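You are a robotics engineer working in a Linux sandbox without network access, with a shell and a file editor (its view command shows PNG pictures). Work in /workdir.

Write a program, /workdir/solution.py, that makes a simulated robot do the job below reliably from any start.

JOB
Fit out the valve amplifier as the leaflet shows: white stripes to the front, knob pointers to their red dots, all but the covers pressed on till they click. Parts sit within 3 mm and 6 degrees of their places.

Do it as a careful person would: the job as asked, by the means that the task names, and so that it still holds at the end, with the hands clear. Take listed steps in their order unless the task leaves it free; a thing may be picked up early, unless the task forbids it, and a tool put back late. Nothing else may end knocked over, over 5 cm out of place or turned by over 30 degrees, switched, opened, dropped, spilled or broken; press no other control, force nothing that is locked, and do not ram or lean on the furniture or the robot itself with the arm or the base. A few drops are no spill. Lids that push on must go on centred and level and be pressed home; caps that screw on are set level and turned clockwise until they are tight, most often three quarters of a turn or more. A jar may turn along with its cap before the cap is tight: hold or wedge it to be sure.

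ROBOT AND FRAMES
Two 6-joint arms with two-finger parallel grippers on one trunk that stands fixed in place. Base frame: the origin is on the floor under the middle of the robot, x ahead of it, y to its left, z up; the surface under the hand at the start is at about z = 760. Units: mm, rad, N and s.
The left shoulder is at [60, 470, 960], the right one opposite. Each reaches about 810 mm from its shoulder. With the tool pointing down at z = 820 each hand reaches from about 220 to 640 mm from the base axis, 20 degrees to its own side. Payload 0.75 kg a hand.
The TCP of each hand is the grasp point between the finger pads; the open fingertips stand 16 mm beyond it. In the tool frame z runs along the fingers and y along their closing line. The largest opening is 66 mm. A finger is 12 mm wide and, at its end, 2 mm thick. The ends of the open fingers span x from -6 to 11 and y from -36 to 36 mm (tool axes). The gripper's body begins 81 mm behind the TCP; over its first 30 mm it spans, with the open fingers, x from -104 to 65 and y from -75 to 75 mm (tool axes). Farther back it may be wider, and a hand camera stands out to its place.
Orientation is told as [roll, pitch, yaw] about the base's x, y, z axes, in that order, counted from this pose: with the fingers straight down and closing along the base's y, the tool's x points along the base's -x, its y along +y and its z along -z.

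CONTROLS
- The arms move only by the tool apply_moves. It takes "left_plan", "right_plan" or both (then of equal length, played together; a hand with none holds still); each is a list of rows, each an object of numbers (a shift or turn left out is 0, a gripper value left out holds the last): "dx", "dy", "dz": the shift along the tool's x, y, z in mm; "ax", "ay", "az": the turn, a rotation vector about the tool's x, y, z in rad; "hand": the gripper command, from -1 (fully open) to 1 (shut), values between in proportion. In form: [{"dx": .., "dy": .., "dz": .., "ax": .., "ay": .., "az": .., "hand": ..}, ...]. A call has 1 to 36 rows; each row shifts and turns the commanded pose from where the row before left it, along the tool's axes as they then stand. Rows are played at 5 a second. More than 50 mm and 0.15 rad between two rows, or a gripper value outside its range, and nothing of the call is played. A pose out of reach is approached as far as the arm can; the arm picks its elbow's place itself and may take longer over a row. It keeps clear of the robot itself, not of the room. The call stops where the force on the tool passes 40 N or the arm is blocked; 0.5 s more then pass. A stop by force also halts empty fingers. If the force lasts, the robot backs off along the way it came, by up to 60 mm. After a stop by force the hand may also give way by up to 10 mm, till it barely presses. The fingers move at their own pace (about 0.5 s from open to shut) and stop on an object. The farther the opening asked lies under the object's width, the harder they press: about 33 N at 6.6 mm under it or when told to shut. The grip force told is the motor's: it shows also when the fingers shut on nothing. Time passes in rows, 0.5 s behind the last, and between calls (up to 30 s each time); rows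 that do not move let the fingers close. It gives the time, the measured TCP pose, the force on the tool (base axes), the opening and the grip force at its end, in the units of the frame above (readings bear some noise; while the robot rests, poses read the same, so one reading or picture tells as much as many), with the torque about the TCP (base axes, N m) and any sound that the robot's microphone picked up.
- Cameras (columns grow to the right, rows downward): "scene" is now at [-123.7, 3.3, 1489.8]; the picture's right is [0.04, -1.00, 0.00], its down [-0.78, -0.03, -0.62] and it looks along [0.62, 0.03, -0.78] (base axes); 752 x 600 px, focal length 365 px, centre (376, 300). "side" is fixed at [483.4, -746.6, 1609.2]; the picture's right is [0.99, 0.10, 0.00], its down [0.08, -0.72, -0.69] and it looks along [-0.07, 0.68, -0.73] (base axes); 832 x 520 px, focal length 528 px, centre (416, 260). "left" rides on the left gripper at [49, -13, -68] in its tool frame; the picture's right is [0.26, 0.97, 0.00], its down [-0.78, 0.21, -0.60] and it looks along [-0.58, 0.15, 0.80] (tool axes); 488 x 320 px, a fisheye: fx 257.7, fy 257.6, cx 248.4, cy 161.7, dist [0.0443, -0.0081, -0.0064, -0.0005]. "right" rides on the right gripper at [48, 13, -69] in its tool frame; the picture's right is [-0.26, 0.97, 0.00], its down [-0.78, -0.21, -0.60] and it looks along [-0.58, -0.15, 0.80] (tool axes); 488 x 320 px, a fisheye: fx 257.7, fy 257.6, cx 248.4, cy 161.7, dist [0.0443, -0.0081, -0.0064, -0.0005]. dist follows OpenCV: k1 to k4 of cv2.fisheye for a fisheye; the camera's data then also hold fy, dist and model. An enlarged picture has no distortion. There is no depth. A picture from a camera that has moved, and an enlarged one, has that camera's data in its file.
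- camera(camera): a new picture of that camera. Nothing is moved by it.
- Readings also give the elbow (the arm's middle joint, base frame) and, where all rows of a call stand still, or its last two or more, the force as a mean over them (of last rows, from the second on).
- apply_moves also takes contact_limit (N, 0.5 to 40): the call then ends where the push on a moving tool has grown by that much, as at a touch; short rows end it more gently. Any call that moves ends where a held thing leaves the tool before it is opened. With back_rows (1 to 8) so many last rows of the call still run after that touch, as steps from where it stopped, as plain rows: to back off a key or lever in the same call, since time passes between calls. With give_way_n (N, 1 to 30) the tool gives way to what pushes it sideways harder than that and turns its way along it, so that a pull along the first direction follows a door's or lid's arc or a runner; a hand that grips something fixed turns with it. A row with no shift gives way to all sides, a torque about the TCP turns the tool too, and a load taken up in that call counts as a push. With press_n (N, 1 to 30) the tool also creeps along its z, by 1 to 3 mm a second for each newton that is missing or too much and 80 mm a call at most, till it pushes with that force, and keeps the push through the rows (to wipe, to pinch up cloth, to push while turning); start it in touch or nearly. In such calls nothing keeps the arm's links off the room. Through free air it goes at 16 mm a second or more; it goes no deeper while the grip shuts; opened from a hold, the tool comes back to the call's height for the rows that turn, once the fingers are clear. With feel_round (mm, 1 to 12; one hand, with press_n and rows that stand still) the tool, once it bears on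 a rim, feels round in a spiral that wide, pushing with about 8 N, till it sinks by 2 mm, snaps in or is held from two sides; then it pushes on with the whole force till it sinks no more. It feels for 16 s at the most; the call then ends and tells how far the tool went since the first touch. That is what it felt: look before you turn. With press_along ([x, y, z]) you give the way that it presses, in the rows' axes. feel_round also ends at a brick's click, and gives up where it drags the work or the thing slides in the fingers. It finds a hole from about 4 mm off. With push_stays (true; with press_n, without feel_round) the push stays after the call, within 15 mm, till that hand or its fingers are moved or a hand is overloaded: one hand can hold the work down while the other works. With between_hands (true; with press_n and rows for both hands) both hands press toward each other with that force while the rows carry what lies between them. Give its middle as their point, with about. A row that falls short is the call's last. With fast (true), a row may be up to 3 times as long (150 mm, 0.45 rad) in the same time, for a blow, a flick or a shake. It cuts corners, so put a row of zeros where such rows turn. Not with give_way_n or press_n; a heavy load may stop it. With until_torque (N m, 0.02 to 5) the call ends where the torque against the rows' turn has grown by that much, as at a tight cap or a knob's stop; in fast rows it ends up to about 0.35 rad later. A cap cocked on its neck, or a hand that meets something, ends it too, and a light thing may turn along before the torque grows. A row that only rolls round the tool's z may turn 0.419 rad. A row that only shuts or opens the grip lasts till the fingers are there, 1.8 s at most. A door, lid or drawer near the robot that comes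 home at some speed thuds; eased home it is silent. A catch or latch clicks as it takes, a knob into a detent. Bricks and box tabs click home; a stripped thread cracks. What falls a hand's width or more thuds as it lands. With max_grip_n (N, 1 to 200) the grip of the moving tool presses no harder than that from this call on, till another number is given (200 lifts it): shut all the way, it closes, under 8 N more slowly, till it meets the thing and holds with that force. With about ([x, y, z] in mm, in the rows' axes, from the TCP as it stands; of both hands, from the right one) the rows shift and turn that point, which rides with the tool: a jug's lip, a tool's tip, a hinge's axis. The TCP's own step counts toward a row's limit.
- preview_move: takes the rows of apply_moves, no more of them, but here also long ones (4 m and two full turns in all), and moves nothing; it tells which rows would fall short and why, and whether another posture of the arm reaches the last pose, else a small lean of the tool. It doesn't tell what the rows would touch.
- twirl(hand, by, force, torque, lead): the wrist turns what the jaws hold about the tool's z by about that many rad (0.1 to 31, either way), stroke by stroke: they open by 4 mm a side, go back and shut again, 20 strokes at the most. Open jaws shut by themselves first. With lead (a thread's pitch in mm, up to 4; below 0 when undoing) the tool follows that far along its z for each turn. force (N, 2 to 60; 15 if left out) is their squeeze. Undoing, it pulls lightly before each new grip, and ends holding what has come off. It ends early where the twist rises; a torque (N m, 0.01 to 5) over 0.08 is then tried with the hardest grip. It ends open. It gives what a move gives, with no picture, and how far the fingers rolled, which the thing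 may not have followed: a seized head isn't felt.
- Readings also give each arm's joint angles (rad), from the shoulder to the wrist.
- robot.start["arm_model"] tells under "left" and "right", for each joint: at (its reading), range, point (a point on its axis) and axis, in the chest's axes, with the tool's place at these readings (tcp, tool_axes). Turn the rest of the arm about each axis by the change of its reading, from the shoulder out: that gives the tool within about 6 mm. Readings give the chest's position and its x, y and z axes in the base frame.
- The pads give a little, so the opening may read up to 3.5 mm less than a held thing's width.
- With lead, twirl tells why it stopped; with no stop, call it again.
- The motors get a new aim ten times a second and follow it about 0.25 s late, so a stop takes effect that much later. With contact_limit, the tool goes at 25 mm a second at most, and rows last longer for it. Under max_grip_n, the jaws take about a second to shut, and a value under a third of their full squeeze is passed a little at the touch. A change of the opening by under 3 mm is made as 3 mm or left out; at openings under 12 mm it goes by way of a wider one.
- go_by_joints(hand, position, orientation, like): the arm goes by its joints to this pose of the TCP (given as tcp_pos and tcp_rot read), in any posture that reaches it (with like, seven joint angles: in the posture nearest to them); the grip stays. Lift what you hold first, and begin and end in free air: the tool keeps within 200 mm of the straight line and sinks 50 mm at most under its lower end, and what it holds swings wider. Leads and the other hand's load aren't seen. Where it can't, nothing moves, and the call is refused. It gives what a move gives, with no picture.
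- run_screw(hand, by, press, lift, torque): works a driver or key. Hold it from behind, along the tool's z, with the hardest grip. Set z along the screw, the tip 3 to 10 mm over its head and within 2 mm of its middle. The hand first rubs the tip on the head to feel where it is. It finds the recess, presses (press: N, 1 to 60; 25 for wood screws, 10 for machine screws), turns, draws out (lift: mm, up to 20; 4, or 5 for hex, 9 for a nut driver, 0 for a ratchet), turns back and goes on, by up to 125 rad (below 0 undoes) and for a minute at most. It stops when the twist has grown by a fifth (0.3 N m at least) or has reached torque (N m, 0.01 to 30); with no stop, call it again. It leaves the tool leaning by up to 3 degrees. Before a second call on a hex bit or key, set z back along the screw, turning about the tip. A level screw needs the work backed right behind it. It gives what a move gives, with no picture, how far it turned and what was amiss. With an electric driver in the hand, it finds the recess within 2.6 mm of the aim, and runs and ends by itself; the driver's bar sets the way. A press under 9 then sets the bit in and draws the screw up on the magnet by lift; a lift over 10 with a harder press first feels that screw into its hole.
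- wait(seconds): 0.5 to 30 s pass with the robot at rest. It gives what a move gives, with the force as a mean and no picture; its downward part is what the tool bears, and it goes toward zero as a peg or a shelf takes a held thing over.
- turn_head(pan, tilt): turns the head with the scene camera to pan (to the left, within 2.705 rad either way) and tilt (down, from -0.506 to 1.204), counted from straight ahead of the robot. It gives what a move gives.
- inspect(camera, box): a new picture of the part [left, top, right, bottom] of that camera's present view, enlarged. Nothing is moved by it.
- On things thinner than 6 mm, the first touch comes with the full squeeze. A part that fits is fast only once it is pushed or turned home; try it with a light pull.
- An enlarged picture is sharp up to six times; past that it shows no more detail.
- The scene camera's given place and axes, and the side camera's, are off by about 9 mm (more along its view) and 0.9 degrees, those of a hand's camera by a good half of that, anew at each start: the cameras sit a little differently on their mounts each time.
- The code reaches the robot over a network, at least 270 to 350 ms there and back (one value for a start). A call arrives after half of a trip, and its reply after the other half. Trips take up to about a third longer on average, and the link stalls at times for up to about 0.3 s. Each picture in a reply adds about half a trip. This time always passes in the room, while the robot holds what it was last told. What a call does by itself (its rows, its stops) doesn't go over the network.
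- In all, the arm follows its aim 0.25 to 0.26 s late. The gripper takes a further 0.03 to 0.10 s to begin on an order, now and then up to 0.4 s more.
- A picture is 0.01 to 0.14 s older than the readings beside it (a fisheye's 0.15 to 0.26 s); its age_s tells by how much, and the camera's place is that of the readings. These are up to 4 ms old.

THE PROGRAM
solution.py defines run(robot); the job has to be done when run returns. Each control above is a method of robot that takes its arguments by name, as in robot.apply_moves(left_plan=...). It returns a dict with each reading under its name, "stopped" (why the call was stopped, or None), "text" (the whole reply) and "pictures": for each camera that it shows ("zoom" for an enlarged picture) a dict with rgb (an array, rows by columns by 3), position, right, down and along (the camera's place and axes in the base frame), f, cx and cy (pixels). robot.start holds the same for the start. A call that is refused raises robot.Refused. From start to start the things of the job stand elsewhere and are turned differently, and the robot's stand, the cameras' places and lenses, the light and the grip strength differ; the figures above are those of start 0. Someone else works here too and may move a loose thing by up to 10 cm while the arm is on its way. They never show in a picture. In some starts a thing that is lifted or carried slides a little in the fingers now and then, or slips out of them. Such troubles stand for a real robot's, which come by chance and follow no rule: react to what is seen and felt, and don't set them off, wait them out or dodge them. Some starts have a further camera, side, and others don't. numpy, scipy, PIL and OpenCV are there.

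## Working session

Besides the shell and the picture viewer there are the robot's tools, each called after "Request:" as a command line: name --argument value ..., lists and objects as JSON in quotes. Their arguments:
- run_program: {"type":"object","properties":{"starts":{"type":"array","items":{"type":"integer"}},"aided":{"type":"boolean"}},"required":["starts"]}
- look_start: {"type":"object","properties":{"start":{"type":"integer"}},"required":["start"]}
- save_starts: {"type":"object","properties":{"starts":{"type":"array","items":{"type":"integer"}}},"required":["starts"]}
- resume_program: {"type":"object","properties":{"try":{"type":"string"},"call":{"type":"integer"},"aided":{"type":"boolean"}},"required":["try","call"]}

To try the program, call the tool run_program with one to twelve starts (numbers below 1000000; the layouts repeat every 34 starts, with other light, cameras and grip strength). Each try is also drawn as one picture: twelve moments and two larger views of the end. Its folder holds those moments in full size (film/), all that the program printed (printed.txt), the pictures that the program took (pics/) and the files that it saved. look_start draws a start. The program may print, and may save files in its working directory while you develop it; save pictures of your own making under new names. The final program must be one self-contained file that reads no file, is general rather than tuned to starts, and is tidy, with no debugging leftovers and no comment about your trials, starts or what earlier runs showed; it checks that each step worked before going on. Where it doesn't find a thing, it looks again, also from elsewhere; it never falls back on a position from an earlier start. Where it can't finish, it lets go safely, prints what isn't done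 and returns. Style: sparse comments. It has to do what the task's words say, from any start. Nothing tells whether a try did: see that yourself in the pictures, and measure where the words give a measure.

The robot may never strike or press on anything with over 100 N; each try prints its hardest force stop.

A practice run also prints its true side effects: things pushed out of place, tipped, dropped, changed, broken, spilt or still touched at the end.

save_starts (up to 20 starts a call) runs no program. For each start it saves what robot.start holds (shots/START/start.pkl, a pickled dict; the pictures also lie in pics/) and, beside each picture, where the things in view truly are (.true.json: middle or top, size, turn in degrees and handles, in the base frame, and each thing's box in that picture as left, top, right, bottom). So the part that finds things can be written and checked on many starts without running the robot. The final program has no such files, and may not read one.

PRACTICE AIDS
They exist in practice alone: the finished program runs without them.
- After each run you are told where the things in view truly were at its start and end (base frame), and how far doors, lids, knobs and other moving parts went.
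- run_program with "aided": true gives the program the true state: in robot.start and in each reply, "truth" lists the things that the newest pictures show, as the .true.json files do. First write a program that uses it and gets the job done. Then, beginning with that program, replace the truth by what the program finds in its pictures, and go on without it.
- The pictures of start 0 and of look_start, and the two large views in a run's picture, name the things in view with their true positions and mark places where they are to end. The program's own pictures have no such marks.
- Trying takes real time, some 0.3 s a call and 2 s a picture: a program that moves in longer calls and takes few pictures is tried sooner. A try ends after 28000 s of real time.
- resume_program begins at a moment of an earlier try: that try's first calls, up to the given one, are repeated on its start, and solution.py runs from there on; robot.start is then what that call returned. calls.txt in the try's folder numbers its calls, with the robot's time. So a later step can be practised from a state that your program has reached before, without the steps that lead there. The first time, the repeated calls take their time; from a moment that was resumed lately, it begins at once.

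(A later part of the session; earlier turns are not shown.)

```bash
cd /workdir && cat src/e_search.py src/g_rig.py
```

```text
# ---------------------------------------------------------------- finding the parts

# Coolness, redness and lightness against the mats and the table: mean and spread.
TONES = {"ground": ((-0.02, -0.01, 0.15), (0.06, 0.025, 0.4)),
         "red": ((-0.33, 0.48, -0.5), (0.2, 0.17, 0.35)),
         "blue": ((0.98, 0.03, -0.1), (0.22, 0.06, 0.35)),
         "brown": ((-0.24, 0.08, -0.42), (0.11, 0.035, 0.3)),
         "cream": ((0.15, -0.06, 0.55), (0.08, 0.025, 0.35)),
         "black": ((0.26, 0.02, -0.6), (0.11, 0.035, 0.25)),
         "hollow": ((0.22, 0.0, -0.4), (0.13, 0.035, 0.45)),
         "glass": ((0.22, 0.01, -0.25), (0.1, 0.035, 0.3)),
         "mirror": ((0.28, 0.0, 0.03), (0.08, 0.03, 0.3)),
         "steel": ((0.26, 0.0, 0.3), (0.1, 0.03, 0.4))}
COLOURS = list(TONES)
CELL = 4.0
Sighting = namedtuple("Sighting", "score kind fit")


def covered(view, solids):
    """Which pixels show one of these solids."""
    mask = np.zeros(view.green.shape, np.uint8)
    for solid in solids:
        points = solid.surface(max(6, solid.reach / 10))
        halves = [points[::2], points[1::2]] if isinstance(solid, Fingers) else [points]
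        for local in (apply(inverse(view.pose), half) for half in halves):
            local = local[local[:, 2] > 0.2 * norm(local)]
            if len(local):
                cv2.fillConvexPoly(mask, cv2.convexHull(view.pixel(local).astype(np.int32)), 1)
    return cv2.dilate(mask, np.ones((3, 3))) > 0


@lru_cache(40)
def tones(view):
    red, green, blue = np.moveaxis(np.log(cv2.GaussianBlur(view.rgb, (0, 0), 0.8) + 8), -1, 0)
    tone = np.dstack([blue - red, red - 1.7 * green + 0.7 * blue, green])
    ground = plane_grid(4 * Z, (135, 450), 15).reshape(-1, 3)
    ground = ground[in_sight(view, ground, CHASSIS)]
    ground = ground[np.argsort(norm(ground - view.pose[:3, 3]))[:400]]
    samples = view.sample(tone, ground) if len(ground) > 20 else tone.reshape(-1, 3)
    return tone - np.float32([*np.median(samples[:, :2], 0), np.percentile(samples[:, 2], 40)])


@lru_cache(40)
def colour_evidence(view):
    """By colour and pixel: up to 1 where the pixel has that colour, down to -1 where it shows the ground."""
    likeness = [np.log(0.012 + np.exp(-0.5 * (((tones(view) - np.float32(mean)) / np.float32(spread)) ** 2).sum(2)))
                for mean, spread in TONES.values()]
    evidence = (np.array(likeness) - likeness[0]) / 4
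    evidence[COLOURS.index("mirror")] = 0.6 + 0.2 * evidence[COLOURS.index("mirror")]
    return evidence


def near_views(views, point):
    return [view for view in views if view.inside(view.project(point), -20) and norm(view.pose[:3, 3] - point) < 2 * view.focal[0]]


def find_mat(kind, side, views, solids):
    """A mat is darker than the table all along its edges."""
    middle = np.array([0, 290 * side, MAT_Z])
    area, views = plane_grid(middle, (240, 220), 2), near_views(views, middle)
    steps = 0
    for view in views:
        light = view.sample(np.where(covered(view, solids + view.robot), np.nan, tones(view)[..., 2]), area)
        light[~view.inside(view.project(area))] = np.nan
        steps = steps + np.nan_to_num(np.dstack(np.gradient(light))).clip(-0.1, 0.1)
    guesses = []
    for yaw in np.radians(np.arange(-30, 31)):
        grid = plane_grid(0, (180, 170), 2)
        outside = (kind.solids(turn(2, yaw) @ shift(z=-4))[0].distance(grid) / 4).clip(-1, 1)
        score = cv2.matchTemplate(steps, np.dstack(np.gradient(outside)).astype(np.float32), cv2.TM_CCORR)
        i, j = np.unravel_index(score.argmax(), score.shape)
        guesses.append((score.max(), yaw, area[i + grid.shape[0] // 2, j + grid.shape[1] // 2]))
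    _, yaw, place = max(guesses)
    pose = shift(*place[:2]) @ turn(2, yaw)
    return fit_edges(kind, pose, views, solids, pose, (2, 2, 0.3, 0.1, 0.1, 1))


def colour_volume(views, area, solids):
    """The views' mean evidence for each colour, in cells above the area."""
    cells = area[:, :, None] + np.arange(27)[:, None] * CELL * Z
    standing = [solid for solid in solids if solid.half[2] > Tray.RIM / 2]
    total, count = np.zeros((len(COLOURS), *cells.shape[:3]), np.float32), 0
    for view in views:
        local = apply(inverse(view.pose), cells).astype(np.float32)
        uv = view.pixel(local)
        seen = lookup(np.float32(~covered(view, standing + view.robot)), uv) * (norm(local) < 2 * view.focal[0])
        if seen.any():
            total += [lookup(image, uv) * seen for image in colour_evidence(view)]
            count = count + seen
    return np.where(distance_to(solids, cells, 1.0) < -1, -1, total / np.maximum(count + 0.5, 2.5))


def resting_poses(kind):
    if kind is COVER:
        return [turn(2, yaw) for yaw in np.arange(9) * PI / 18]
    poses = [turn(2, yaw) @ shift(-kind.length / 2, 0, kind.radius) @ turn(1, PI / 2) for yaw in np.arange(24) * PI / 12]
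    return poses + [shift()] + ([end_for_end(kind, shift())] if kind is CAPACITOR else [])


def colour_weights(colours):
    """Weights that keep a small patch of colour from being outvoted by the large ones."""
    names, index, counts = np.unique(colours, return_inverse=True, return_counts=True)
    weights = counts[index] ** -0.5
    return np.array([COLOURS.index(name) for name in names])[index], weights / weights.sum()


def likely_poses(kind, volume, area, count):
    points, colours = kind.skin()
    middle = kind.length / 2 * Z
    points = points - 3 * unit(points - middle)
    colours, weights = colour_weights(colours)
    rim = 13
    nx, ny = np.array(area.shape[:2]) - 2 * rim
    poses = [shift(z=floor) @ pose for pose in resting_poses(kind) for floor in (0, MAT_Z + 1)]
    scores = np.zeros((len(poses), nx, ny), np.float32)
    for score, pose in zip(scores, poses):
        cells = (apply(pose, points) / CELL + [rim, rim, 0]).round().astype(int)
        for colour, weight, (i, j, k) in zip(colours[::3], weights[::3], cells[::3]):
            score += np.float32(3 * weight) * volume[colour, i:i + nx, j:j + ny, k]
    found = []
    for group in np.split(np.arange(len(poses)), [48, 50]):
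        best = scores[group].max(0, initial=-1)
        for i, j in np.argwhere((best == ndimage.maximum_filter(best, 7)) & (best > 0.05)):
            found.append((best[i, j], shift(*area[i + rim, j + rim]) @ poses[group[scores[group, i, j].argmax()]]))
    return sorted(found, key=lambda each: -each[0])[:count]


def colour_match(kind, fit, solids):
    """How well the part's colours show where they should; the worst colour counts most."""
    colours, values = [], []
    for view, pose in fit.by_view.items():
        points, names = kind.skin(apply(inverse(pose), view.pose[:3, 3]))
        seen = in_sight(view, apply(pose, points), solids)
        for name in np.unique(names[seen]):
            values += list(view.sample(colour_evidence(view)[COLOURS.index(name)], apply(pose, points[seen & (names == name)])))
            colours += [name] * (len(values) - len(colours))
    means = [np.mean(values, where=np.equal(colours, name)) for name in set(colours) if colours.count(name) > len(colours) / 20]
    return (min(means) + np.mean(means)) / 2 if means else -1


def pin_glint(fit, solids):
    """How speckled the pictures are where the pins should be, from 0 to 1."""
    pins = np.concatenate([8.7 * circle(np.arange(32) * PI / 16) + z * Z for z in (4, 7)])
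    glints = []
    for view, pose in fit.by_view.items():
        seen = in_sight(view, apply(pose, pins), solids + [Solid(pose, 11, 60, 14.8)])
        if seen.sum() > 20:
            glints.append(np.ptp(np.percentile(view.sample(tones(view), apply(pose, pins[seen]))[:, 2], [10, 90])))
    return min(np.median(glints) / 0.5, 1) if glints else 0.5


def overlap(kind, pose, solids):
    points = apply(pose, kind.skin()[0])
    return -min(distance_to(solids, points, 1.0).min(), points[:, 2].min())


def examine(kind, pose, views, solids):
    middle, upright = apply(pose, kind.length / 2 * Z), abs(pose[2, 2]) > 0.85
    spread = (2, 2, 3, 1.5, 1.5, 6) if upright else (2.5, 2.5, 2, 5, 5, 10)
    fit = fit_edges(kind, pose, near_views(views, middle), solids, shift(*middle), spread)
    score = min(fit.share, 0.6) * (0.3 + colour_match(kind, fit, solids)) * min(fit.count / 150, 1)
    if kind is POWER and not upright:
        score *= 0.6 + 0.5 * pin_glint(fit, solids)
    return Sighting(score * np.interp(overlap(kind, fit.pose, solids), (2.5, 9), (1, 0)), kind, fit)


def polish(kind, pose, views, solids):
    """Examines the part also a little farther along its axis, and end for end."""
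    if abs(pose[2, 2]) > 0.85:
        poses = [pose @ shift(z=along) for along in (0, -6, 6, 12)]
    else:
        poses = [each @ shift(z=along) for each in (pose, end_for_end(kind, pose)) for along in (0, -5, 5)]
    return max((examine(kind, each, views, solids) for each in poses), key=lambda each: each.score)


def find_parts(views, wanted, solids, area):
    """Finds parts of the wanted kinds (a list, with repeats) besides the known solids; the surest first."""
    found, wanted = [], list(wanted)

    def known(but=None):
        return solids + [s for each in found if each is not but for s in each.kind.solids(each.fit.pose)]

    for least in (0.38, 0.32, 0.26, 0.21):
        if not wanted:
            break
        volume = colour_volume(views, area, known())
        guesses = [(examine(kind, pose, views, known()), score) for kind in dict.fromkeys(wanted)
                   for score, pose in likely_poses(kind, volume, area, 2 * wanted.count(kind) + 3)]
        for (score, kind, fit), colour in sorted(guesses, key=lambda guess: -guess[0].score):
            if kind in wanted and max(score, colour * fit.share) > least / 3 and overlap(kind, fit.pose, known()) < 10:
                sighting = polish(kind, fit.pose, views, known())
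                if sighting.score > least:
                    found.append(sighting)
                    wanted.remove(kind)
    parts = []
    for each in found:
        best = polish(each.kind, each.fit.pose, views, known(each))
        parts.append(Part(best.kind, best.fit.pose))
        parts[-1].score = best.score  #dbg
        adopt_fit(parts[-1], best.fit, known(each))
    return parts


# ---------------------------------------------------------------- moving and looking

TABLE_Z = 760.0
PARK = np.array([-0.1, -0.45, 1.9, 0, 1.55, 0])
# Azimuth, tilt and spin of the tool, and its distance from the chassis.
CALIBRATION_VIEWS = ((0, 0.15, 0, 200), (0.6, 0.45, -0.3, 150), (0.2, 0.5, -1.5, 150), (-0.3, 0.75, -2.6, 170),
                     (-0.6, 0.6, -0.6, 130), (-0.7, 0.3, 0.4, 130), (-0.1, 0.5, 1.5, 130), (0, 0.6, 0, 200))


class Setback(Exception):
    """A step did not work out; the part is tried again."""


class Rig:
    """The robot, with its arms and cameras calibrated against the chassis."""

    def __init__(self, robot):
        self.robot = robot
        self.arms = [Arm(name, robot.start) for name in ("left", "right")]
        self.rng = np.random.default_rng(1)
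        self.mats, self.loose, self.fitted = [], [], []
        self.scene = None
        self.clicked = False

    def other(self, arm):
        return self.arms[arm is self.arms[0]]

    def things(self, *but):
        return CHASSIS + [s for part in self.mats + self.loose + self.fitted if part not in but for s in part.solids()]

    def obstacles(self, *but):
        return self.things(*but) + BEYOND_WORK_AREA

    def take(self, reply):
        for arm in self.arms:
            arm.read(reply)
        heard = [line for line in reply["text"].splitlines() if line.startswith("heard")]
        self.clicked |= any("snap" in line or "click" in line for line in heard)
        return reply

    def play(self, arm, rows, **options):
        """Plays the rows, lets the arm come to rest and tells whether they ran to their end."""
        for first in range(0, len(rows), 36):
            reply = self.take(self.robot.apply_moves(**{arm.name + "_plan": rows[first:first + 36]}, **options))
            done = not reply["stopped"] and "out of reach" not in reply["text"]
            if not done:
                for each in self.arms if reply["stopped"] else [arm]:
                    each.restart(each.links(each.q)[-1])
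                break
        self.take(self.robot.wait(seconds=0.5))
        return done

    def follow(self, arm, path, free=True, **options):
        done = self.play(arm, arm.rows(arm.aims_along(path)), **options)
        if done and free:
            self.note_servo(arm, path)  #dbg
            arm.track_command()
        return done

    def glide(self, arm, pose, stride=8.0, **options):
        start = arm.pose
        way = nudge_of(inverse(start) @ pose)
        count = int(max(norm(way[:3]) / stride, norm(way[3:]) / 6)) + 2
        path = arm.joints_for(np.array([start @ nudge(way * (i + 1) / count) for i in range(count)]))
        if abs(np.diff(np.r_[[arm.q], path], axis=0)).max() > 0.6:
            raise Setback("the wrist cannot follow")
        return self.follow(arm, path, **options)

    def settle(self, arm, pose, point=np.zeros(3), within=0.8, weights=(1, 1, 0.5), tries=3):
        """Repeats a short move until this point of the tool is where it should be."""
        for _ in range(tries):
            if norm((apply(arm.pose, point) - apply(pose, point)) * weights) < within:
                break
            self.glide(arm, pose)
        self.say("settled", _, apply(arm.pose, point) - apply(pose, point))  #dbg

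    def grip(self, arm, opening):
        self.play(arm, [{"hand": float(1 - 2 * opening / FULL_OPENING)}])

    def body(self, arm):
        load = arm.part.kind.solids(arm.pose @ arm.hold) if arm.part else []
        return gripper_solids(arm.pose, arm.width + 2) + arm_solids(arm, arm.q) + load

    def travel(self, arm, q, keep_out=()):
        load = [s.surface(9) for s in arm.part.kind.solids(arm.hold)] if arm.part else [np.zeros((0, 3))]
        path = route(arm, q, arm.width + 2, [*self.obstacles(), *self.body(self.other(arm)), *keep_out], np.concatenate(load))
        if path is None:
            raise Setback("no free way")
        if not self.follow(arm, path) or abs(arm.q - q).max() > 0.15:
            raise Setback("the arm was stopped on its way")

    def park(self, *arms):
        for arm in arms:
            if abs(arm.q - PARK).max() > 0.1:
                self.travel(arm, PARK)

    def look(self, arm=None, at=None, size=None):
        """A picture from this arm's camera or else the scene camera; enlarged if a place and a size are given."""
        lens, name = (arm.lens, arm.name) if arm else (self.scene, "scene")
        if arm:
            lens.pose = arm.pose @ arm.mount
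        if at is None:
            picture = self.robot.camera(camera=name)["pictures"][name]
        else:
            half = min(size / 2 / norm(at - lens.pose[:3, 3]) * lens.focal[0], lens.size[1] / 2)
            half = half * (np.ones(2) if arm else lens.size / lens.size[1])
            middle = np.clip(lens.project(at), half, lens.size - half)
            box = [int(edge) for edge in np.r_[middle - half, middle + half]]
            picture = self.robot.inspect(camera=name, box=box)["pictures"]["zoom"]
        view = View(picture)
        view.pose, view.camera = lens.pose, name
        for each in self.arms:
            hand = gripper_solids(each.pose, each.width + 2)
            view.robot += hand[:1] if each is arm else hand + arm_solids(each, each.q)
        self.note_view(view, picture)  #dbg
        return view

    def start_up(self):
        for arm in self.arms:
            command = arm.links(arm.aims_along([PARK])[0])[-1]
            pose = arm.shoulder @ command
            angles = Rotation.from_matrix(pose[:3, :3] @ TOOL_DOWN).as_euler("xyz")
            self.take(self.robot.go_by_joints(hand=arm.name, position=pose[:3, 3].tolist(), orientation=angles.tolist(),
                                              like=np.insert(PARK, 2, 0).tolist()))
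            arm.restart(command)
        to_chassis = self.find_chassis()
        for arm in self.arms:
            arm.base = to_chassis @ arm.shoulder
        for arm in self.arms:
            self.calibrate_arm(arm)

    def find_chassis(self):
        """Locates the scene camera and returns the rough pose of the robot's base."""
        for pan in (0.0, 0.3, -0.3):
            self.take(self.robot.turn_head(pan=pan, tilt=0.9))
            self.scene = View(self.robot.camera(camera="scene")["pictures"]["scene"])
            ahead = np.array([430, 600 * pan, TABLE_Z + SOCKET_Z])
            match = match_sockets(socket_candidates(self.look(None, ahead, 450), ahead, (200, 290)), 1000)
            if match is None:
                continue
            model, spots = (points[:, :2] @ [1, 1j] for points in match)
            yaw = np.angle(np.vdot(model - model.mean(), spots - spots.mean()))
            origin = spots.mean() - np.exp(1j * yaw) * model.mean()
            to_chassis = inverse(shift(origin.real, origin.imag, TABLE_Z) @ turn(2, yaw))
            self.scene.pose = to_chassis @ self.scene.told
            view = self.look(None, SOCKET_Z * Z, 220)
            if locate_camera(view):
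                self.scene.pose = view.pose
                return to_chassis
        raise Setback("the amplifier was not found")

    def calibrate_arm(self, arm):
        base, mount, sightings = arm.base, arm.mount, []
        outward = turn(2, np.arctan2(-base[1, 3], -base[0, 3])) @ turn(1, -np.arange(0, 0.7, 0.05))
        for azimuth, tilt, spin, distance in CALIBRATION_VIEWS:
            tools = outward @ turn(2, azimuth * arm.side) @ turn(1, PI - tilt) @ turn(2, spin * arm.side)
            sight = (tools @ arm.mount)[:, :3, :3] @ unit(np.array([0, -0.25, 1]))
            distances = np.maximum(distance, 110 / np.maximum(-sight[:, 2:], 0.3))
            postures = arm.joints_for(moved(tools, SOCKET_Z * Z - sight * distances))
            postures = postures[joint_margin(postures) > 0]
            if len(postures) and self.follow(arm, joint_line(arm, arm.q, postures[0])):
                view = self.look(arm)
                if marks := locate_camera(view):
                    sightings.append((arm.q, view, *marks))
                    calibrate(arm, sightings, base, mount)
        self.follow(arm, joint_line(arm, arm.q, PARK))
        self.say("cal", len(sightings), calibrate(arm, sightings, base, mount))  #dbg
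        if len(sightings) < 4:
            raise Setback(f"the {arm.name} camera did not see the amplifier")

    def viewpoints(self, arm, points, distance, count, hiding, keep_out):
        """Postures in which the hand's camera sees the points, from sides that differ as much as they can."""
        cameras = shift(*self.rng.choice(points, 9000).T)
        cameras[:, :3, :3] = Rotation.from_quat(self.rng.normal(size=(9000, 4))).as_matrix()
        cameras = cameras[cameras[:, 2, 2] < -0.5] @ shift(z=-distance) @ turn(0, -0.2)
        q = arm.joints_for(cameras @ inverse(arm.mount))
        q = q[(awkwardness(q) < 1) & (abs(q[:, 3]) < 1.5)][:350]
        q = q[clearance(arm, q, FULL_OPENING, [*self.obstacles(), *keep_out], limit=21) > 20]
        if not len(q):
            return []
        arm.lens.pose = arm.mount
        open_view = np.float32(~covered(arm.lens, gripper_solids(shift(), FULL_OPENING)[:1]))
        cameras = arm.pose_at(q) @ arm.mount
        rays = unit(cameras[:, None, :3, 3] - points)
        seen = lookup(open_view, arm.lens.pixel(apply(inverse(cameras), points)))
        seen *= (distance_to(hiding, points[:, None] + rays[:, :, None] * RAY_STEPS[8:25, None], 2.0) > 1).all(2)
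        worth, chosen = seen * np.minimum(norm(rays - unit(self.scene.pose[:3, 3] - points)), 1), []
        for _ in range(count):
            best = worth.sum(1).argmax()
            worth = worth * (1 - seen[best] * (1 - 0.7 * np.minimum(norm(rays - rays[best]), 1)))
            chosen.append(q[best])
        return sorted(chosen, key=lambda posture: posture[5])

    def look_around(self, arm, points, distance, count, hiding=(), keep_out=(), zoom=()):
        views = []
        self.park(self.other(arm))
        self.grip(arm, FULL_OPENING)
        for q in self.viewpoints(arm, points, distance, count, hiding, keep_out):
            with suppress(Setback):
                self.travel(arm, q, keep_out)
                views.append(self.look(arm, *zoom))
        return views
```

```bash
cd /workdir && cat src/f_plan.py
```

```text
# ---------------------------------------------------------------- planning

Slot = namedtuple("Slot", "kind pose entry")
Grasps = namedtuple("Grasps", "poses costs")
Plan = namedtuple("Plan", "cost arm grasps meeting")

FACING_FRONT = shift(z=-12) @ turn(2, PI)
STEPS = [[Slot(kind, shift(*p) @ seat, entry) for p in places] for kind, places, seat, entry in (
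    (COVER, TRANSFORMERS, shift(), 43),
    (CAPACITOR, SOCKETS[[2, 0]], FACING_FRONT, 12),
    (RECTIFIER, SOCKETS[[1]], FACING_FRONT, 12),
    (POWER, SOCKETS[[6, 5, 4, 3]], FACING_FRONT, 12),
    (DRIVER, SOCKETS[[8, 7]], FACING_FRONT, 12),
    (KNOB, SHAFTS, shift(z=2), 12),
    (SHIELD, SOCKETS[[7, 8]], shift(z=-13), 58))]

BEYOND_WORK_AREA = [block(shift(), (270, 600), (-900, 900), (0, 330)),
                    block(shift(140, 450) @ turn(2, PI / 4), (0, 300), (-300, 300), (0, 200)),
                    block(shift(), (80, 300), (-800, -480), (0, 90))]
# In the robot's own frame, with the distance that it keeps.
ROBOT_BODY = [block(shift(), (-300, 182), (-570, 570), (600, 850))] + [Solid(shift(60, y), 850, 1000, 110) for y in (470, -470)]
PAD_X = 3.5
PLAY = {"pick": 13, "tight pick": 7, "place": 7, "handover": 13}
STAND_OFF = 55.0
HANDOVER_COST = 5.0

# Where the pads may lie: height on the part, and least and most degrees between the tool and a grasp from the top.
HOLDS = {COVER: ((34, 0, 120), (14, 60, 180)),
         CAPACITOR: ((20, 45, 180), (31, 0, 180), (42, 0, 135), (53, 0, 120)),
         RECTIFIER: ((19, 90, 180), (50, 30, 150), (63, 0, 135), (77, 0, 120)),
         POWER: ((19, 45, 180), (39, 30, 135), (53, 0, 135), (66, 0, 120)),
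         DRIVER: ((19, 45, 180), (37, 0, 105), (44, 0, 120)),
         KNOB: ((9, 0, 180),),
         SHIELD: ((13, 60, 180), (28, 30, 180), (42, 0, 150), (56, 0, 120))}


def opening_for(kind, purpose):
    return min(FULL_OPENING, 2 * kind.radius + PLAY[purpose])


@lru_cache
def all_grasps(kind):
    """Tool poses in the part's frame."""
    rows = np.array([(about, side, height, tilt, depth)
                     for about in range(0, 360, 90 if kind is COVER else 15)
                     for side in ((-13, 0, 13) if kind is COVER else (0,))
                     for height, least, most in HOLDS[kind]
                     for tilt in range(-165, 181, 15) if least <= abs(tilt) <= most
                     for depth in ((6, 11) if 30 < abs(tilt) < 150 or kind is KNOB else (8,))], float)
    about, side, height, tilt, depth = rows.T
    poses = turn(2, np.radians(about)) @ shift(side, 0, height) @ turn(1, PI - np.radians(tilt)) @ shift(-PAD_X, 0, -depth)
    return Grasps(poses, 0.8 * (depth > 10) + abs(side) / 20)


@lru_cache
def odd_grasps(kind):
    """More grasps from the side of x, for a part that lies in a narrow place."""
    lowest, highest = HOLDS[kind][0][0] - 4, HOLDS[kind][-1][0] + 5
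    rows = np.random.default_rng(0).uniform([-0.7, lowest, 0.4, 7], [0.7, highest, PI - 0.4, 12], (4000, 4))
    about, height, tilt, depth = rows[(kind is not RECTIFIER) | (abs(rows[:, 1] - 34) > 12)].T
    poses = turn(2, PI + about) @ shift(z=height) @ turn(1, tilt) @ turn(2, PI * np.arange(len(tilt))) @ shift(-PAD_X, 0, -depth)
    return Grasps(poses, 0.5 + (depth - 7) / 5)


@lru_cache
def gripper_cloud(opening, sweep=0):
    fingers, *body, _ = gripper_solids(shift(), opening, sweep)
    points = np.concatenate([fingers.surface(11)] + [solid.surface(17) for solid in body])
    return points, np.clip(-points[:, 2] / 25, 0, 4)


def clearance(arm, q, opening, solids, floor=0, load=np.zeros((0, 3)), limit=12.0):
    """For each posture, how far the hand, its load and the forearm keep from the solids and the table."""
    links = arm.links(q + arm.offsets)
    tool = arm.base @ links[-1]
    points, margins = gripper_cloud(round(opening))
    points = np.r_[points, load]
    gaps = distance_to(ROBOT_BODY, apply(arm.shoulder @ arm.links(q)[-1], points), limit + 4)
    points = apply(tool, points)
    gaps = np.minimum(gaps, np.minimum(distance_to(solids, points, limit + 4), points[..., 2] - floor))
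    gaps -= np.r_[margins, np.zeros(len(load))]
    spine = np.concatenate([apply(tool, np.arange(-200, -140, 25)[:, None] * Z),
                            apply(arm.base @ links[2], np.arange(0, 301, 30)[:, None] * Z)], 1)
    return np.minimum(gaps.min(1), np.minimum(distance_to(solids, spine, limit + 50), spine[..., 2] - floor).min(1) - 50)


def tightness(gap, least):
    return np.where(gap < least, np.inf, (np.maximum(least + 5 - gap, 0) / 2) ** 2)


def awkwardness(q):
    margin = joint_margin(q)
    return np.where(margin < 0, np.inf, (np.maximum(0.25 - margin, 0) / 0.2) ** 2)


def way_out(tool):
    """The steepest way up that leaves a part between the open fingers untouched."""
    across = tool[..., :3, 1]
    return unit(Z - across[..., 2:] * across)


def moved(pose, offset):
    return shift(*np.moveaxis(offset, -1, 0)) @ pose


def access_costs(arm, tools, lift, opening, solids):
    """What it costs to come down to these tool poses."""
    up = way_out(tools)
    low, high = arm.joints_for(tools), arm.joints_for(moved(tools, lift * up))
    costs = np.maximum(awkwardness(low), awkwardness(high))
    costs[(abs(low - high).max(1) > 0.8) | (tools[:, 2, 2] > 0.05) | (up[:, 2] < 0.8)] = np.inf
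    for rise in (0, 12):
        open_ = np.flatnonzero(costs < np.inf)
        if len(open_):
            q = arm.joints_for(moved(tools[open_], rise * up[open_]))
            costs[open_] += tightness(clearance(arm, q, opening, solids, limit=7), 0.7) * (0.3 if rise else 0.7)
    return costs


def pick_costs(arm, part, grasps, solids, purpose):
    tools = part.pose @ grasps
    costs = access_costs(arm, tools, 40, opening_for(part.kind, purpose), solids)
    return costs + 1.5 * (1 + tools[:, 2, 2]) + 6 * tools[:, 2, 1] ** 2 + 2.5 * (purpose == "tight pick")


def pick_options(arm, part, solids):
    def usable(poses, costs):
        costs = costs + np.minimum(*(pick_costs(arm, part, poses, solids, purpose) for purpose in ("pick", "tight pick")))
        return Grasps(poses[costs < np.inf], costs[costs < np.inf])

    poses, costs = all_grasps(part.kind)
    if part.kind is COVER or part.upright:
        return usable(poses, costs)
    upward = turn(2, np.arctan2(part.pose[2, 1], part.pose[2, 0]))
    options = usable(upward @ poses, costs)
    if len(options.costs) < 12:
        poses, costs = odd_grasps(part.kind)
        options = Grasps(*map(np.concatenate, zip(options, usable(upward @ poses, costs))))
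    return options


def cheapest(starts):
    """The cost, the arm and the grasp of the best among these options."""
    arm = min(starts, key=lambda each: starts[each].costs.min())
    return starts[arm].costs.min(), arm, starts[arm].poses[starts[arm].costs.argmin()]


def seat_poses(slot):
    count = {COVER: 4, SHIELD: 24}.get(slot.kind, 1)
    return slot.pose @ turn(2, np.arange(count) * 2 * PI / count)


def hidden_by_hand(tools, opening, points, eye):
    """For each tool pose, whether the hand hides each of the points from the eye."""
    rays = points[..., None, :] + unit(eye - points)[..., None, :] * RAY_STEPS[2:29, None]
    local = apply(inverse(tools), rays.reshape(*rays.shape[:-3], -1, 3))
    return (distance_to(gripper_solids(shift(), opening), local, 5.0) < 1).reshape(len(tools), *rays.shape[-3:-1]).any(2)


def hands_cost(kind, first, second):
    """What it costs for the two hands to hold the part at once, for each pair of grasps."""
    relative = inverse(first)[:, None] @ second
    facing = relative[..., 2, 2]
    width = 2 * kind.radius
    sweep = opening_for(kind, "handover") - width
    points, margins = gripper_cloud(width, sweep)
    solids = gripper_solids(shift(), width, sweep)
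    gaps = np.where(facing < 0.3, 12.0, 0)
    for chosen in (points[:, 2] > -10, points[:, 2] <= -10):
        for poses in (relative, inverse(relative)):
            open_ = gaps >= 3
            found = distance_to(solids, apply(poses[open_], points[chosen]), 22.0) - 3 * margins[chosen]
            gaps[open_] = np.minimum(gaps[open_], found.min(1))
    return HANDOVER_COST + tightness(gaps, 3) + 0.7 * (1 + facing)


def shortlist(grasps, count, rng):
    best = np.argsort(grasps.costs + 3 * rng.random(len(grasps.costs)))[:count]
    best = best[grasps.costs[best] < np.inf]
    return Grasps(grasps.poses[best], grasps.costs[best])


def cheapest_chain(layers, links):
    totals, choices = layers[0].costs, []
    for link, layer in zip(links, layers[1:]):
        choices.append((totals[:, None] + link).argmin(0))
        totals = (totals[:, None] + link).min(0) + layer.costs
    chain = [totals.argmin()]
    for choice in choices[::-1]:
        chain.insert(0, choice[chain[0]])
    return totals.min(), chain


class Planner:
    """Finds the grasps, and the handovers between them, that bring a part to one slot."""

    def __init__(self, arms, slot, solids, eye, rng):
        self.arms, self.slot, self.kind, self.solids, self.eye, self.rng = arms, slot, slot.kind, solids, eye, rng
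        count = 5000
        middle = (arms[0].base[1, 3] + arms[1].base[1, 3]) / 2
        self.aloft = shift(*rng.uniform([-70, middle - 130, 170], [70, middle + 130, 310], (count, 3)).T)
        self.aloft[:, :3, :3] = Rotation.from_quat(rng.normal(size=(count, 4))).as_matrix()
        self.aloft = self.aloft @ shift(z=-self.kind.length / 2)
        self.endings = {}

    def other(self, arm):
        return self.arms[arm is self.arms[0]]

    def seat_costs(self, arm, tools):
        kind, slot = self.kind, self.slot
        costs = access_costs(arm, tools, slot.entry + 18, opening_for(kind, "place"), self.solids)
        costs += (2 if kind is COVER else 4) * np.arccos(np.clip(-tools[:, 2, 2], -1, 1)) ** 2
        open_ = costs < np.inf
        if open_.any():
            front = slot.pose[:3, 3] + (kind.radius + 1) * circle(PI + np.array([-0.9, -0.2, 0.2, 0.9])) + 15 * Z
            costs[open_] += 4 * hidden_by_hand(tools[open_], 2 * kind.radius, front, self.eye).mean(1)
        return costs

    def place_costs(self, arm, grasps):
        """The cost of each grasp for each of the ways that the part may sit."""
        tools = (seat_poses(self.slot) @ grasps[:, None]).reshape(-1, 4, 4)
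        _, first, same = np.unique(tools.reshape(-1, 16).round(2) + 0.0, axis=0, return_index=True, return_inverse=True)
        return self.seat_costs(arm, tools[first])[same.ravel()].reshape(len(grasps), -1)

    def ending(self, arm):
        if arm not in self.endings:
            poses, costs = all_grasps(self.kind)
            self.endings[arm] = Grasps(poses, costs + self.place_costs(arm, poses).min(1))
        return self.endings[arm]

    def meeting(self, giver, held, taker, grasp):
        """A pose of the part in the air at which both hands can hold it."""
        hands, costs = [], self.aloft[:, 2, 3] / 100
        for arm, tool in ((giver, held), (taker, grasp)):
            near, far = (arm.joints_for(self.aloft @ tool @ shift(z=-back)) for back in (0, STAND_OFF))
            costs = costs + awkwardness(near) + awkwardness(far) + 0.25 * abs(near[:, 3]) + 0.1 * abs(near[:, 5])
            costs[abs(near - far).max(1) > 0.6] = np.inf
            hands.append((arm, near, far))
        best = np.argsort(costs)[:60]
        best = best[costs[best] < np.inf]
        for arm, near, far in hands:
            for q in (near, far):
                if len(best):
                    best = best[clearance(arm, q[best], FULL_OPENING, self.solids, limit=26) > 25]
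        for i in best:
            if clearance(taker, hands[1][1][[i]], FULL_OPENING, arm_solids(giver, hands[0][1][i]), limit=31)[0] > 30:
                return self.aloft[i]
        return None

    def direct(self, arm, start):
        costs = start.costs + self.place_costs(arm, start.poses).min(1)
        return Plan(costs.min(), arm, [start.poses[costs.argmin()]], None)

    def relay(self, arm, start, handovers):
        hands = [arm, self.other(arm)] * 2
        size = 80 if handovers == 1 else 25
        layers = [shortlist(start, size, self.rng),
                  *(shortlist(all_grasps(self.kind), 150, self.rng) for _ in range(handovers - 1)),
                  shortlist(self.ending(hands[handovers]), size if len(start.costs) > 1 or handovers > 1 else 2000, self.rng)]
        if len(layers[-1].costs):
            links = [hands_cost(self.kind, a.poses, b.poses) for a, b in zip(layers, layers[1:])]
            for _ in range(40):
                cost, chain = cheapest_chain(layers, links)
                if cost == np.inf:
                    break
                grasps = [layer.poses[i] for layer, i in zip(layers, chain)]
                for k in reversed(range(handovers)):
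                    meeting = self.meeting(hands[k], grasps[k], hands[k + 1], grasps[k + 1])
                    if meeting is None:
                        links[k][chain[k], chain[k + 1]] = np.inf
                        break
                else:
                    return Plan(cost, arm, grasps, meeting)
        return Plan(np.inf, arm, [], None)

    def plan(self, starts, keyed):
        """starts holds, for each arm, the grasps that it may begin with."""
        starts = {arm: start for arm, start in starts.items() if len(start.costs)}
        best = Plan(np.inf, None, [], None)
        for handovers in range(0 if keyed else 1, 4):
            for arm, start in starts.items():
                if best.cost > start.costs.min() + handovers * (HANDOVER_COST + 1):
                    plan = self.relay(arm, start, handovers) if handovers else self.direct(arm, start)
                    best = plan if plan.cost < best.cost else best
        return best if best.cost < np.inf else None

    def showing(self, arm, held):
        """A posture in which the scene camera sees the side of the held part where its mark should be."""
        height, normal = (self.kind.length + 1, Z) if self.kind is KNOB else (19, X)
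        spots = apply(self.aloft, height * Z + (9 if self.kind is KNOB else 16) * circle(np.array([-0.5, -0.2, 0, 0.2, 0.5])))
        facing = (unit(self.eye - spots[:, 2]) * (self.aloft[:, :3, :3] @ normal)).sum(1)
        q = arm.joints_for(self.aloft @ held)
        costs = awkwardness(q) + 0.5 * abs(q - arm.q).max(1) + np.where(facing > 0.6, -4 * facing, np.inf)
        best = np.argsort(costs)[:120]
        costs = costs[best] + 6 * hidden_by_hand(self.aloft[best] @ held, 2 * self.kind.radius, spots[best], self.eye).mean(1)
        costs[clearance(arm, q[best], FULL_OPENING, self.solids, limit=36) < 35] = np.inf
        return q[best[costs.argmin()]] if costs.min() < np.inf else None


def resting_place(arm, mats, solids, keep_free):
    """Where the held part may be put down: an empty ring of the tray or else a free spot on a mat."""
    kind, held, options = arm.part.kind, inverse(arm.hold), []
    yaws = turn(2, np.arange(24) * PI / 12)
    spots = np.concatenate([apply(mat.pose, plane_grid(MAT_Z * Z, (96, 72), 24)).reshape(-1, 3) for mat in mats])
    if kind in PLUGS:
        options.append((apply(mats[0].pose, TRAY.RINGS), shift(z=1), 11, 0))
    else:
        options.append((spots, shift(), 0, 0))
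    roll = turn(2, -np.arctan2(held[1, 2], held[0, 2]))
    options.append((spots, shift(-kind.length / 2, 0, kind.radius) @ turn(1, PI / 2) @ roll, 0, 30))
    body = np.concatenate([solid.surface(12) for solid in kind.solids(shift())])
    best = np.inf, None
    for places, rest, entry, penalty in options:
        poses = (shift(*places.T)[:, None] @ yaws @ rest).reshape(-1, 4, 4)
        points = apply(poses, body[apply(rest, body)[:, 2] > (28 if entry else 12)])
        room = distance_to([solid for solid in solids if solid.half[2] > MAT_Z / 2], points, 25.0).min(1)
        costs = penalty + (25 - room) / 5 * (not entry) + norm(poses[:, :2, 3] - arm.pose[:2, 3]) / 200 + poses[:, 0, 0]
        costs[(room < 4) | (distance_to(keep_free, apply(poses, body), 5.0).min(1) < 4)] = np.inf
        chosen = np.argsort(costs)[:400]
        costs = costs[chosen] + access_costs(arm, poses[chosen] @ held, 40, opening_for(kind, "pick"), solids)
        if costs.min() < best[0]:
            best = costs.min(), Slot(kind, poses[chosen[costs.argmin()]], entry)
    return best[1]


def joint_line(arm, a, b, stride=32.0):
    poses = arm.pose_at(np.linspace(a, b, 9))
    length = norm(np.diff(poses[:, :3, 3], axis=0)).sum()
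    swing = sum(norm(nudge_of(step)[3:]) for step in inverse(poses[:-1]) @ poses[1:])
    return np.linspace(a, b, int(max(length / stride, swing / 12.5, abs(b - a).max() / 0.13)) + 2)[1:]


def route(arm, goal, opening, solids, load):
    """Joint angles that lead up, across and down to the goal, as low as is safe; None if there is no such way."""
    def gaps(q):
        return clearance(arm, q, opening, solids, load=load, limit=17)

    def column(q):
        path = arm.joints_for(shift(z=np.arange(0, 281, 20)) @ arm.pose_at(q))
        path[0] = q
        free = gaps(path)
        sound = (joint_margin(path) > -0.1) & (free > min(free[0] - 1.5, 6))
        sound[1:] &= abs(np.diff(path, axis=0)).max(1) < 0.4
        top = np.argmin(np.r_[True, sound[1:], False])
        return path, np.flatnonzero(free[:top] > min(16, free[:top].max() - 1))

    (rise, exits), (fall, entries) = column(arm.q), column(goal)
    pairs = sorted(((i, j) for i in exits.tolist() for j in entries.tolist()), key=lambda pair: sum(pair) + max(pair))
    raised = np.array([(arm.q[0] + goal[0]) / 2, -0.35, 1.45, *(arm.q[3:] + goal[3:]) / 2])
    for vias in ([], [raised], [np.r_[arm.q[0], raised[1:3], arm.q[3:]], np.r_[goal[0], raised[1:3], goal[3:]]]):
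        for i, j in pairs:
            corners = [rise[i], *vias, fall[j]]
            across = np.concatenate([joint_line(arm, a, b) for a, b in zip(corners, corners[1:])])
            free = gaps(np.r_[rise[[i]], (np.r_[rise[[i]], across[:-1]] + across) / 2, across])
            if free.min() > min(16, free[0] - 1, free[-1] - 1):
                return np.concatenate([rise[1:i + 1], rise[[i] * (i > 0)], across, fall[[j] * (j > 0)], fall[:j][::-1]])
    return None
```

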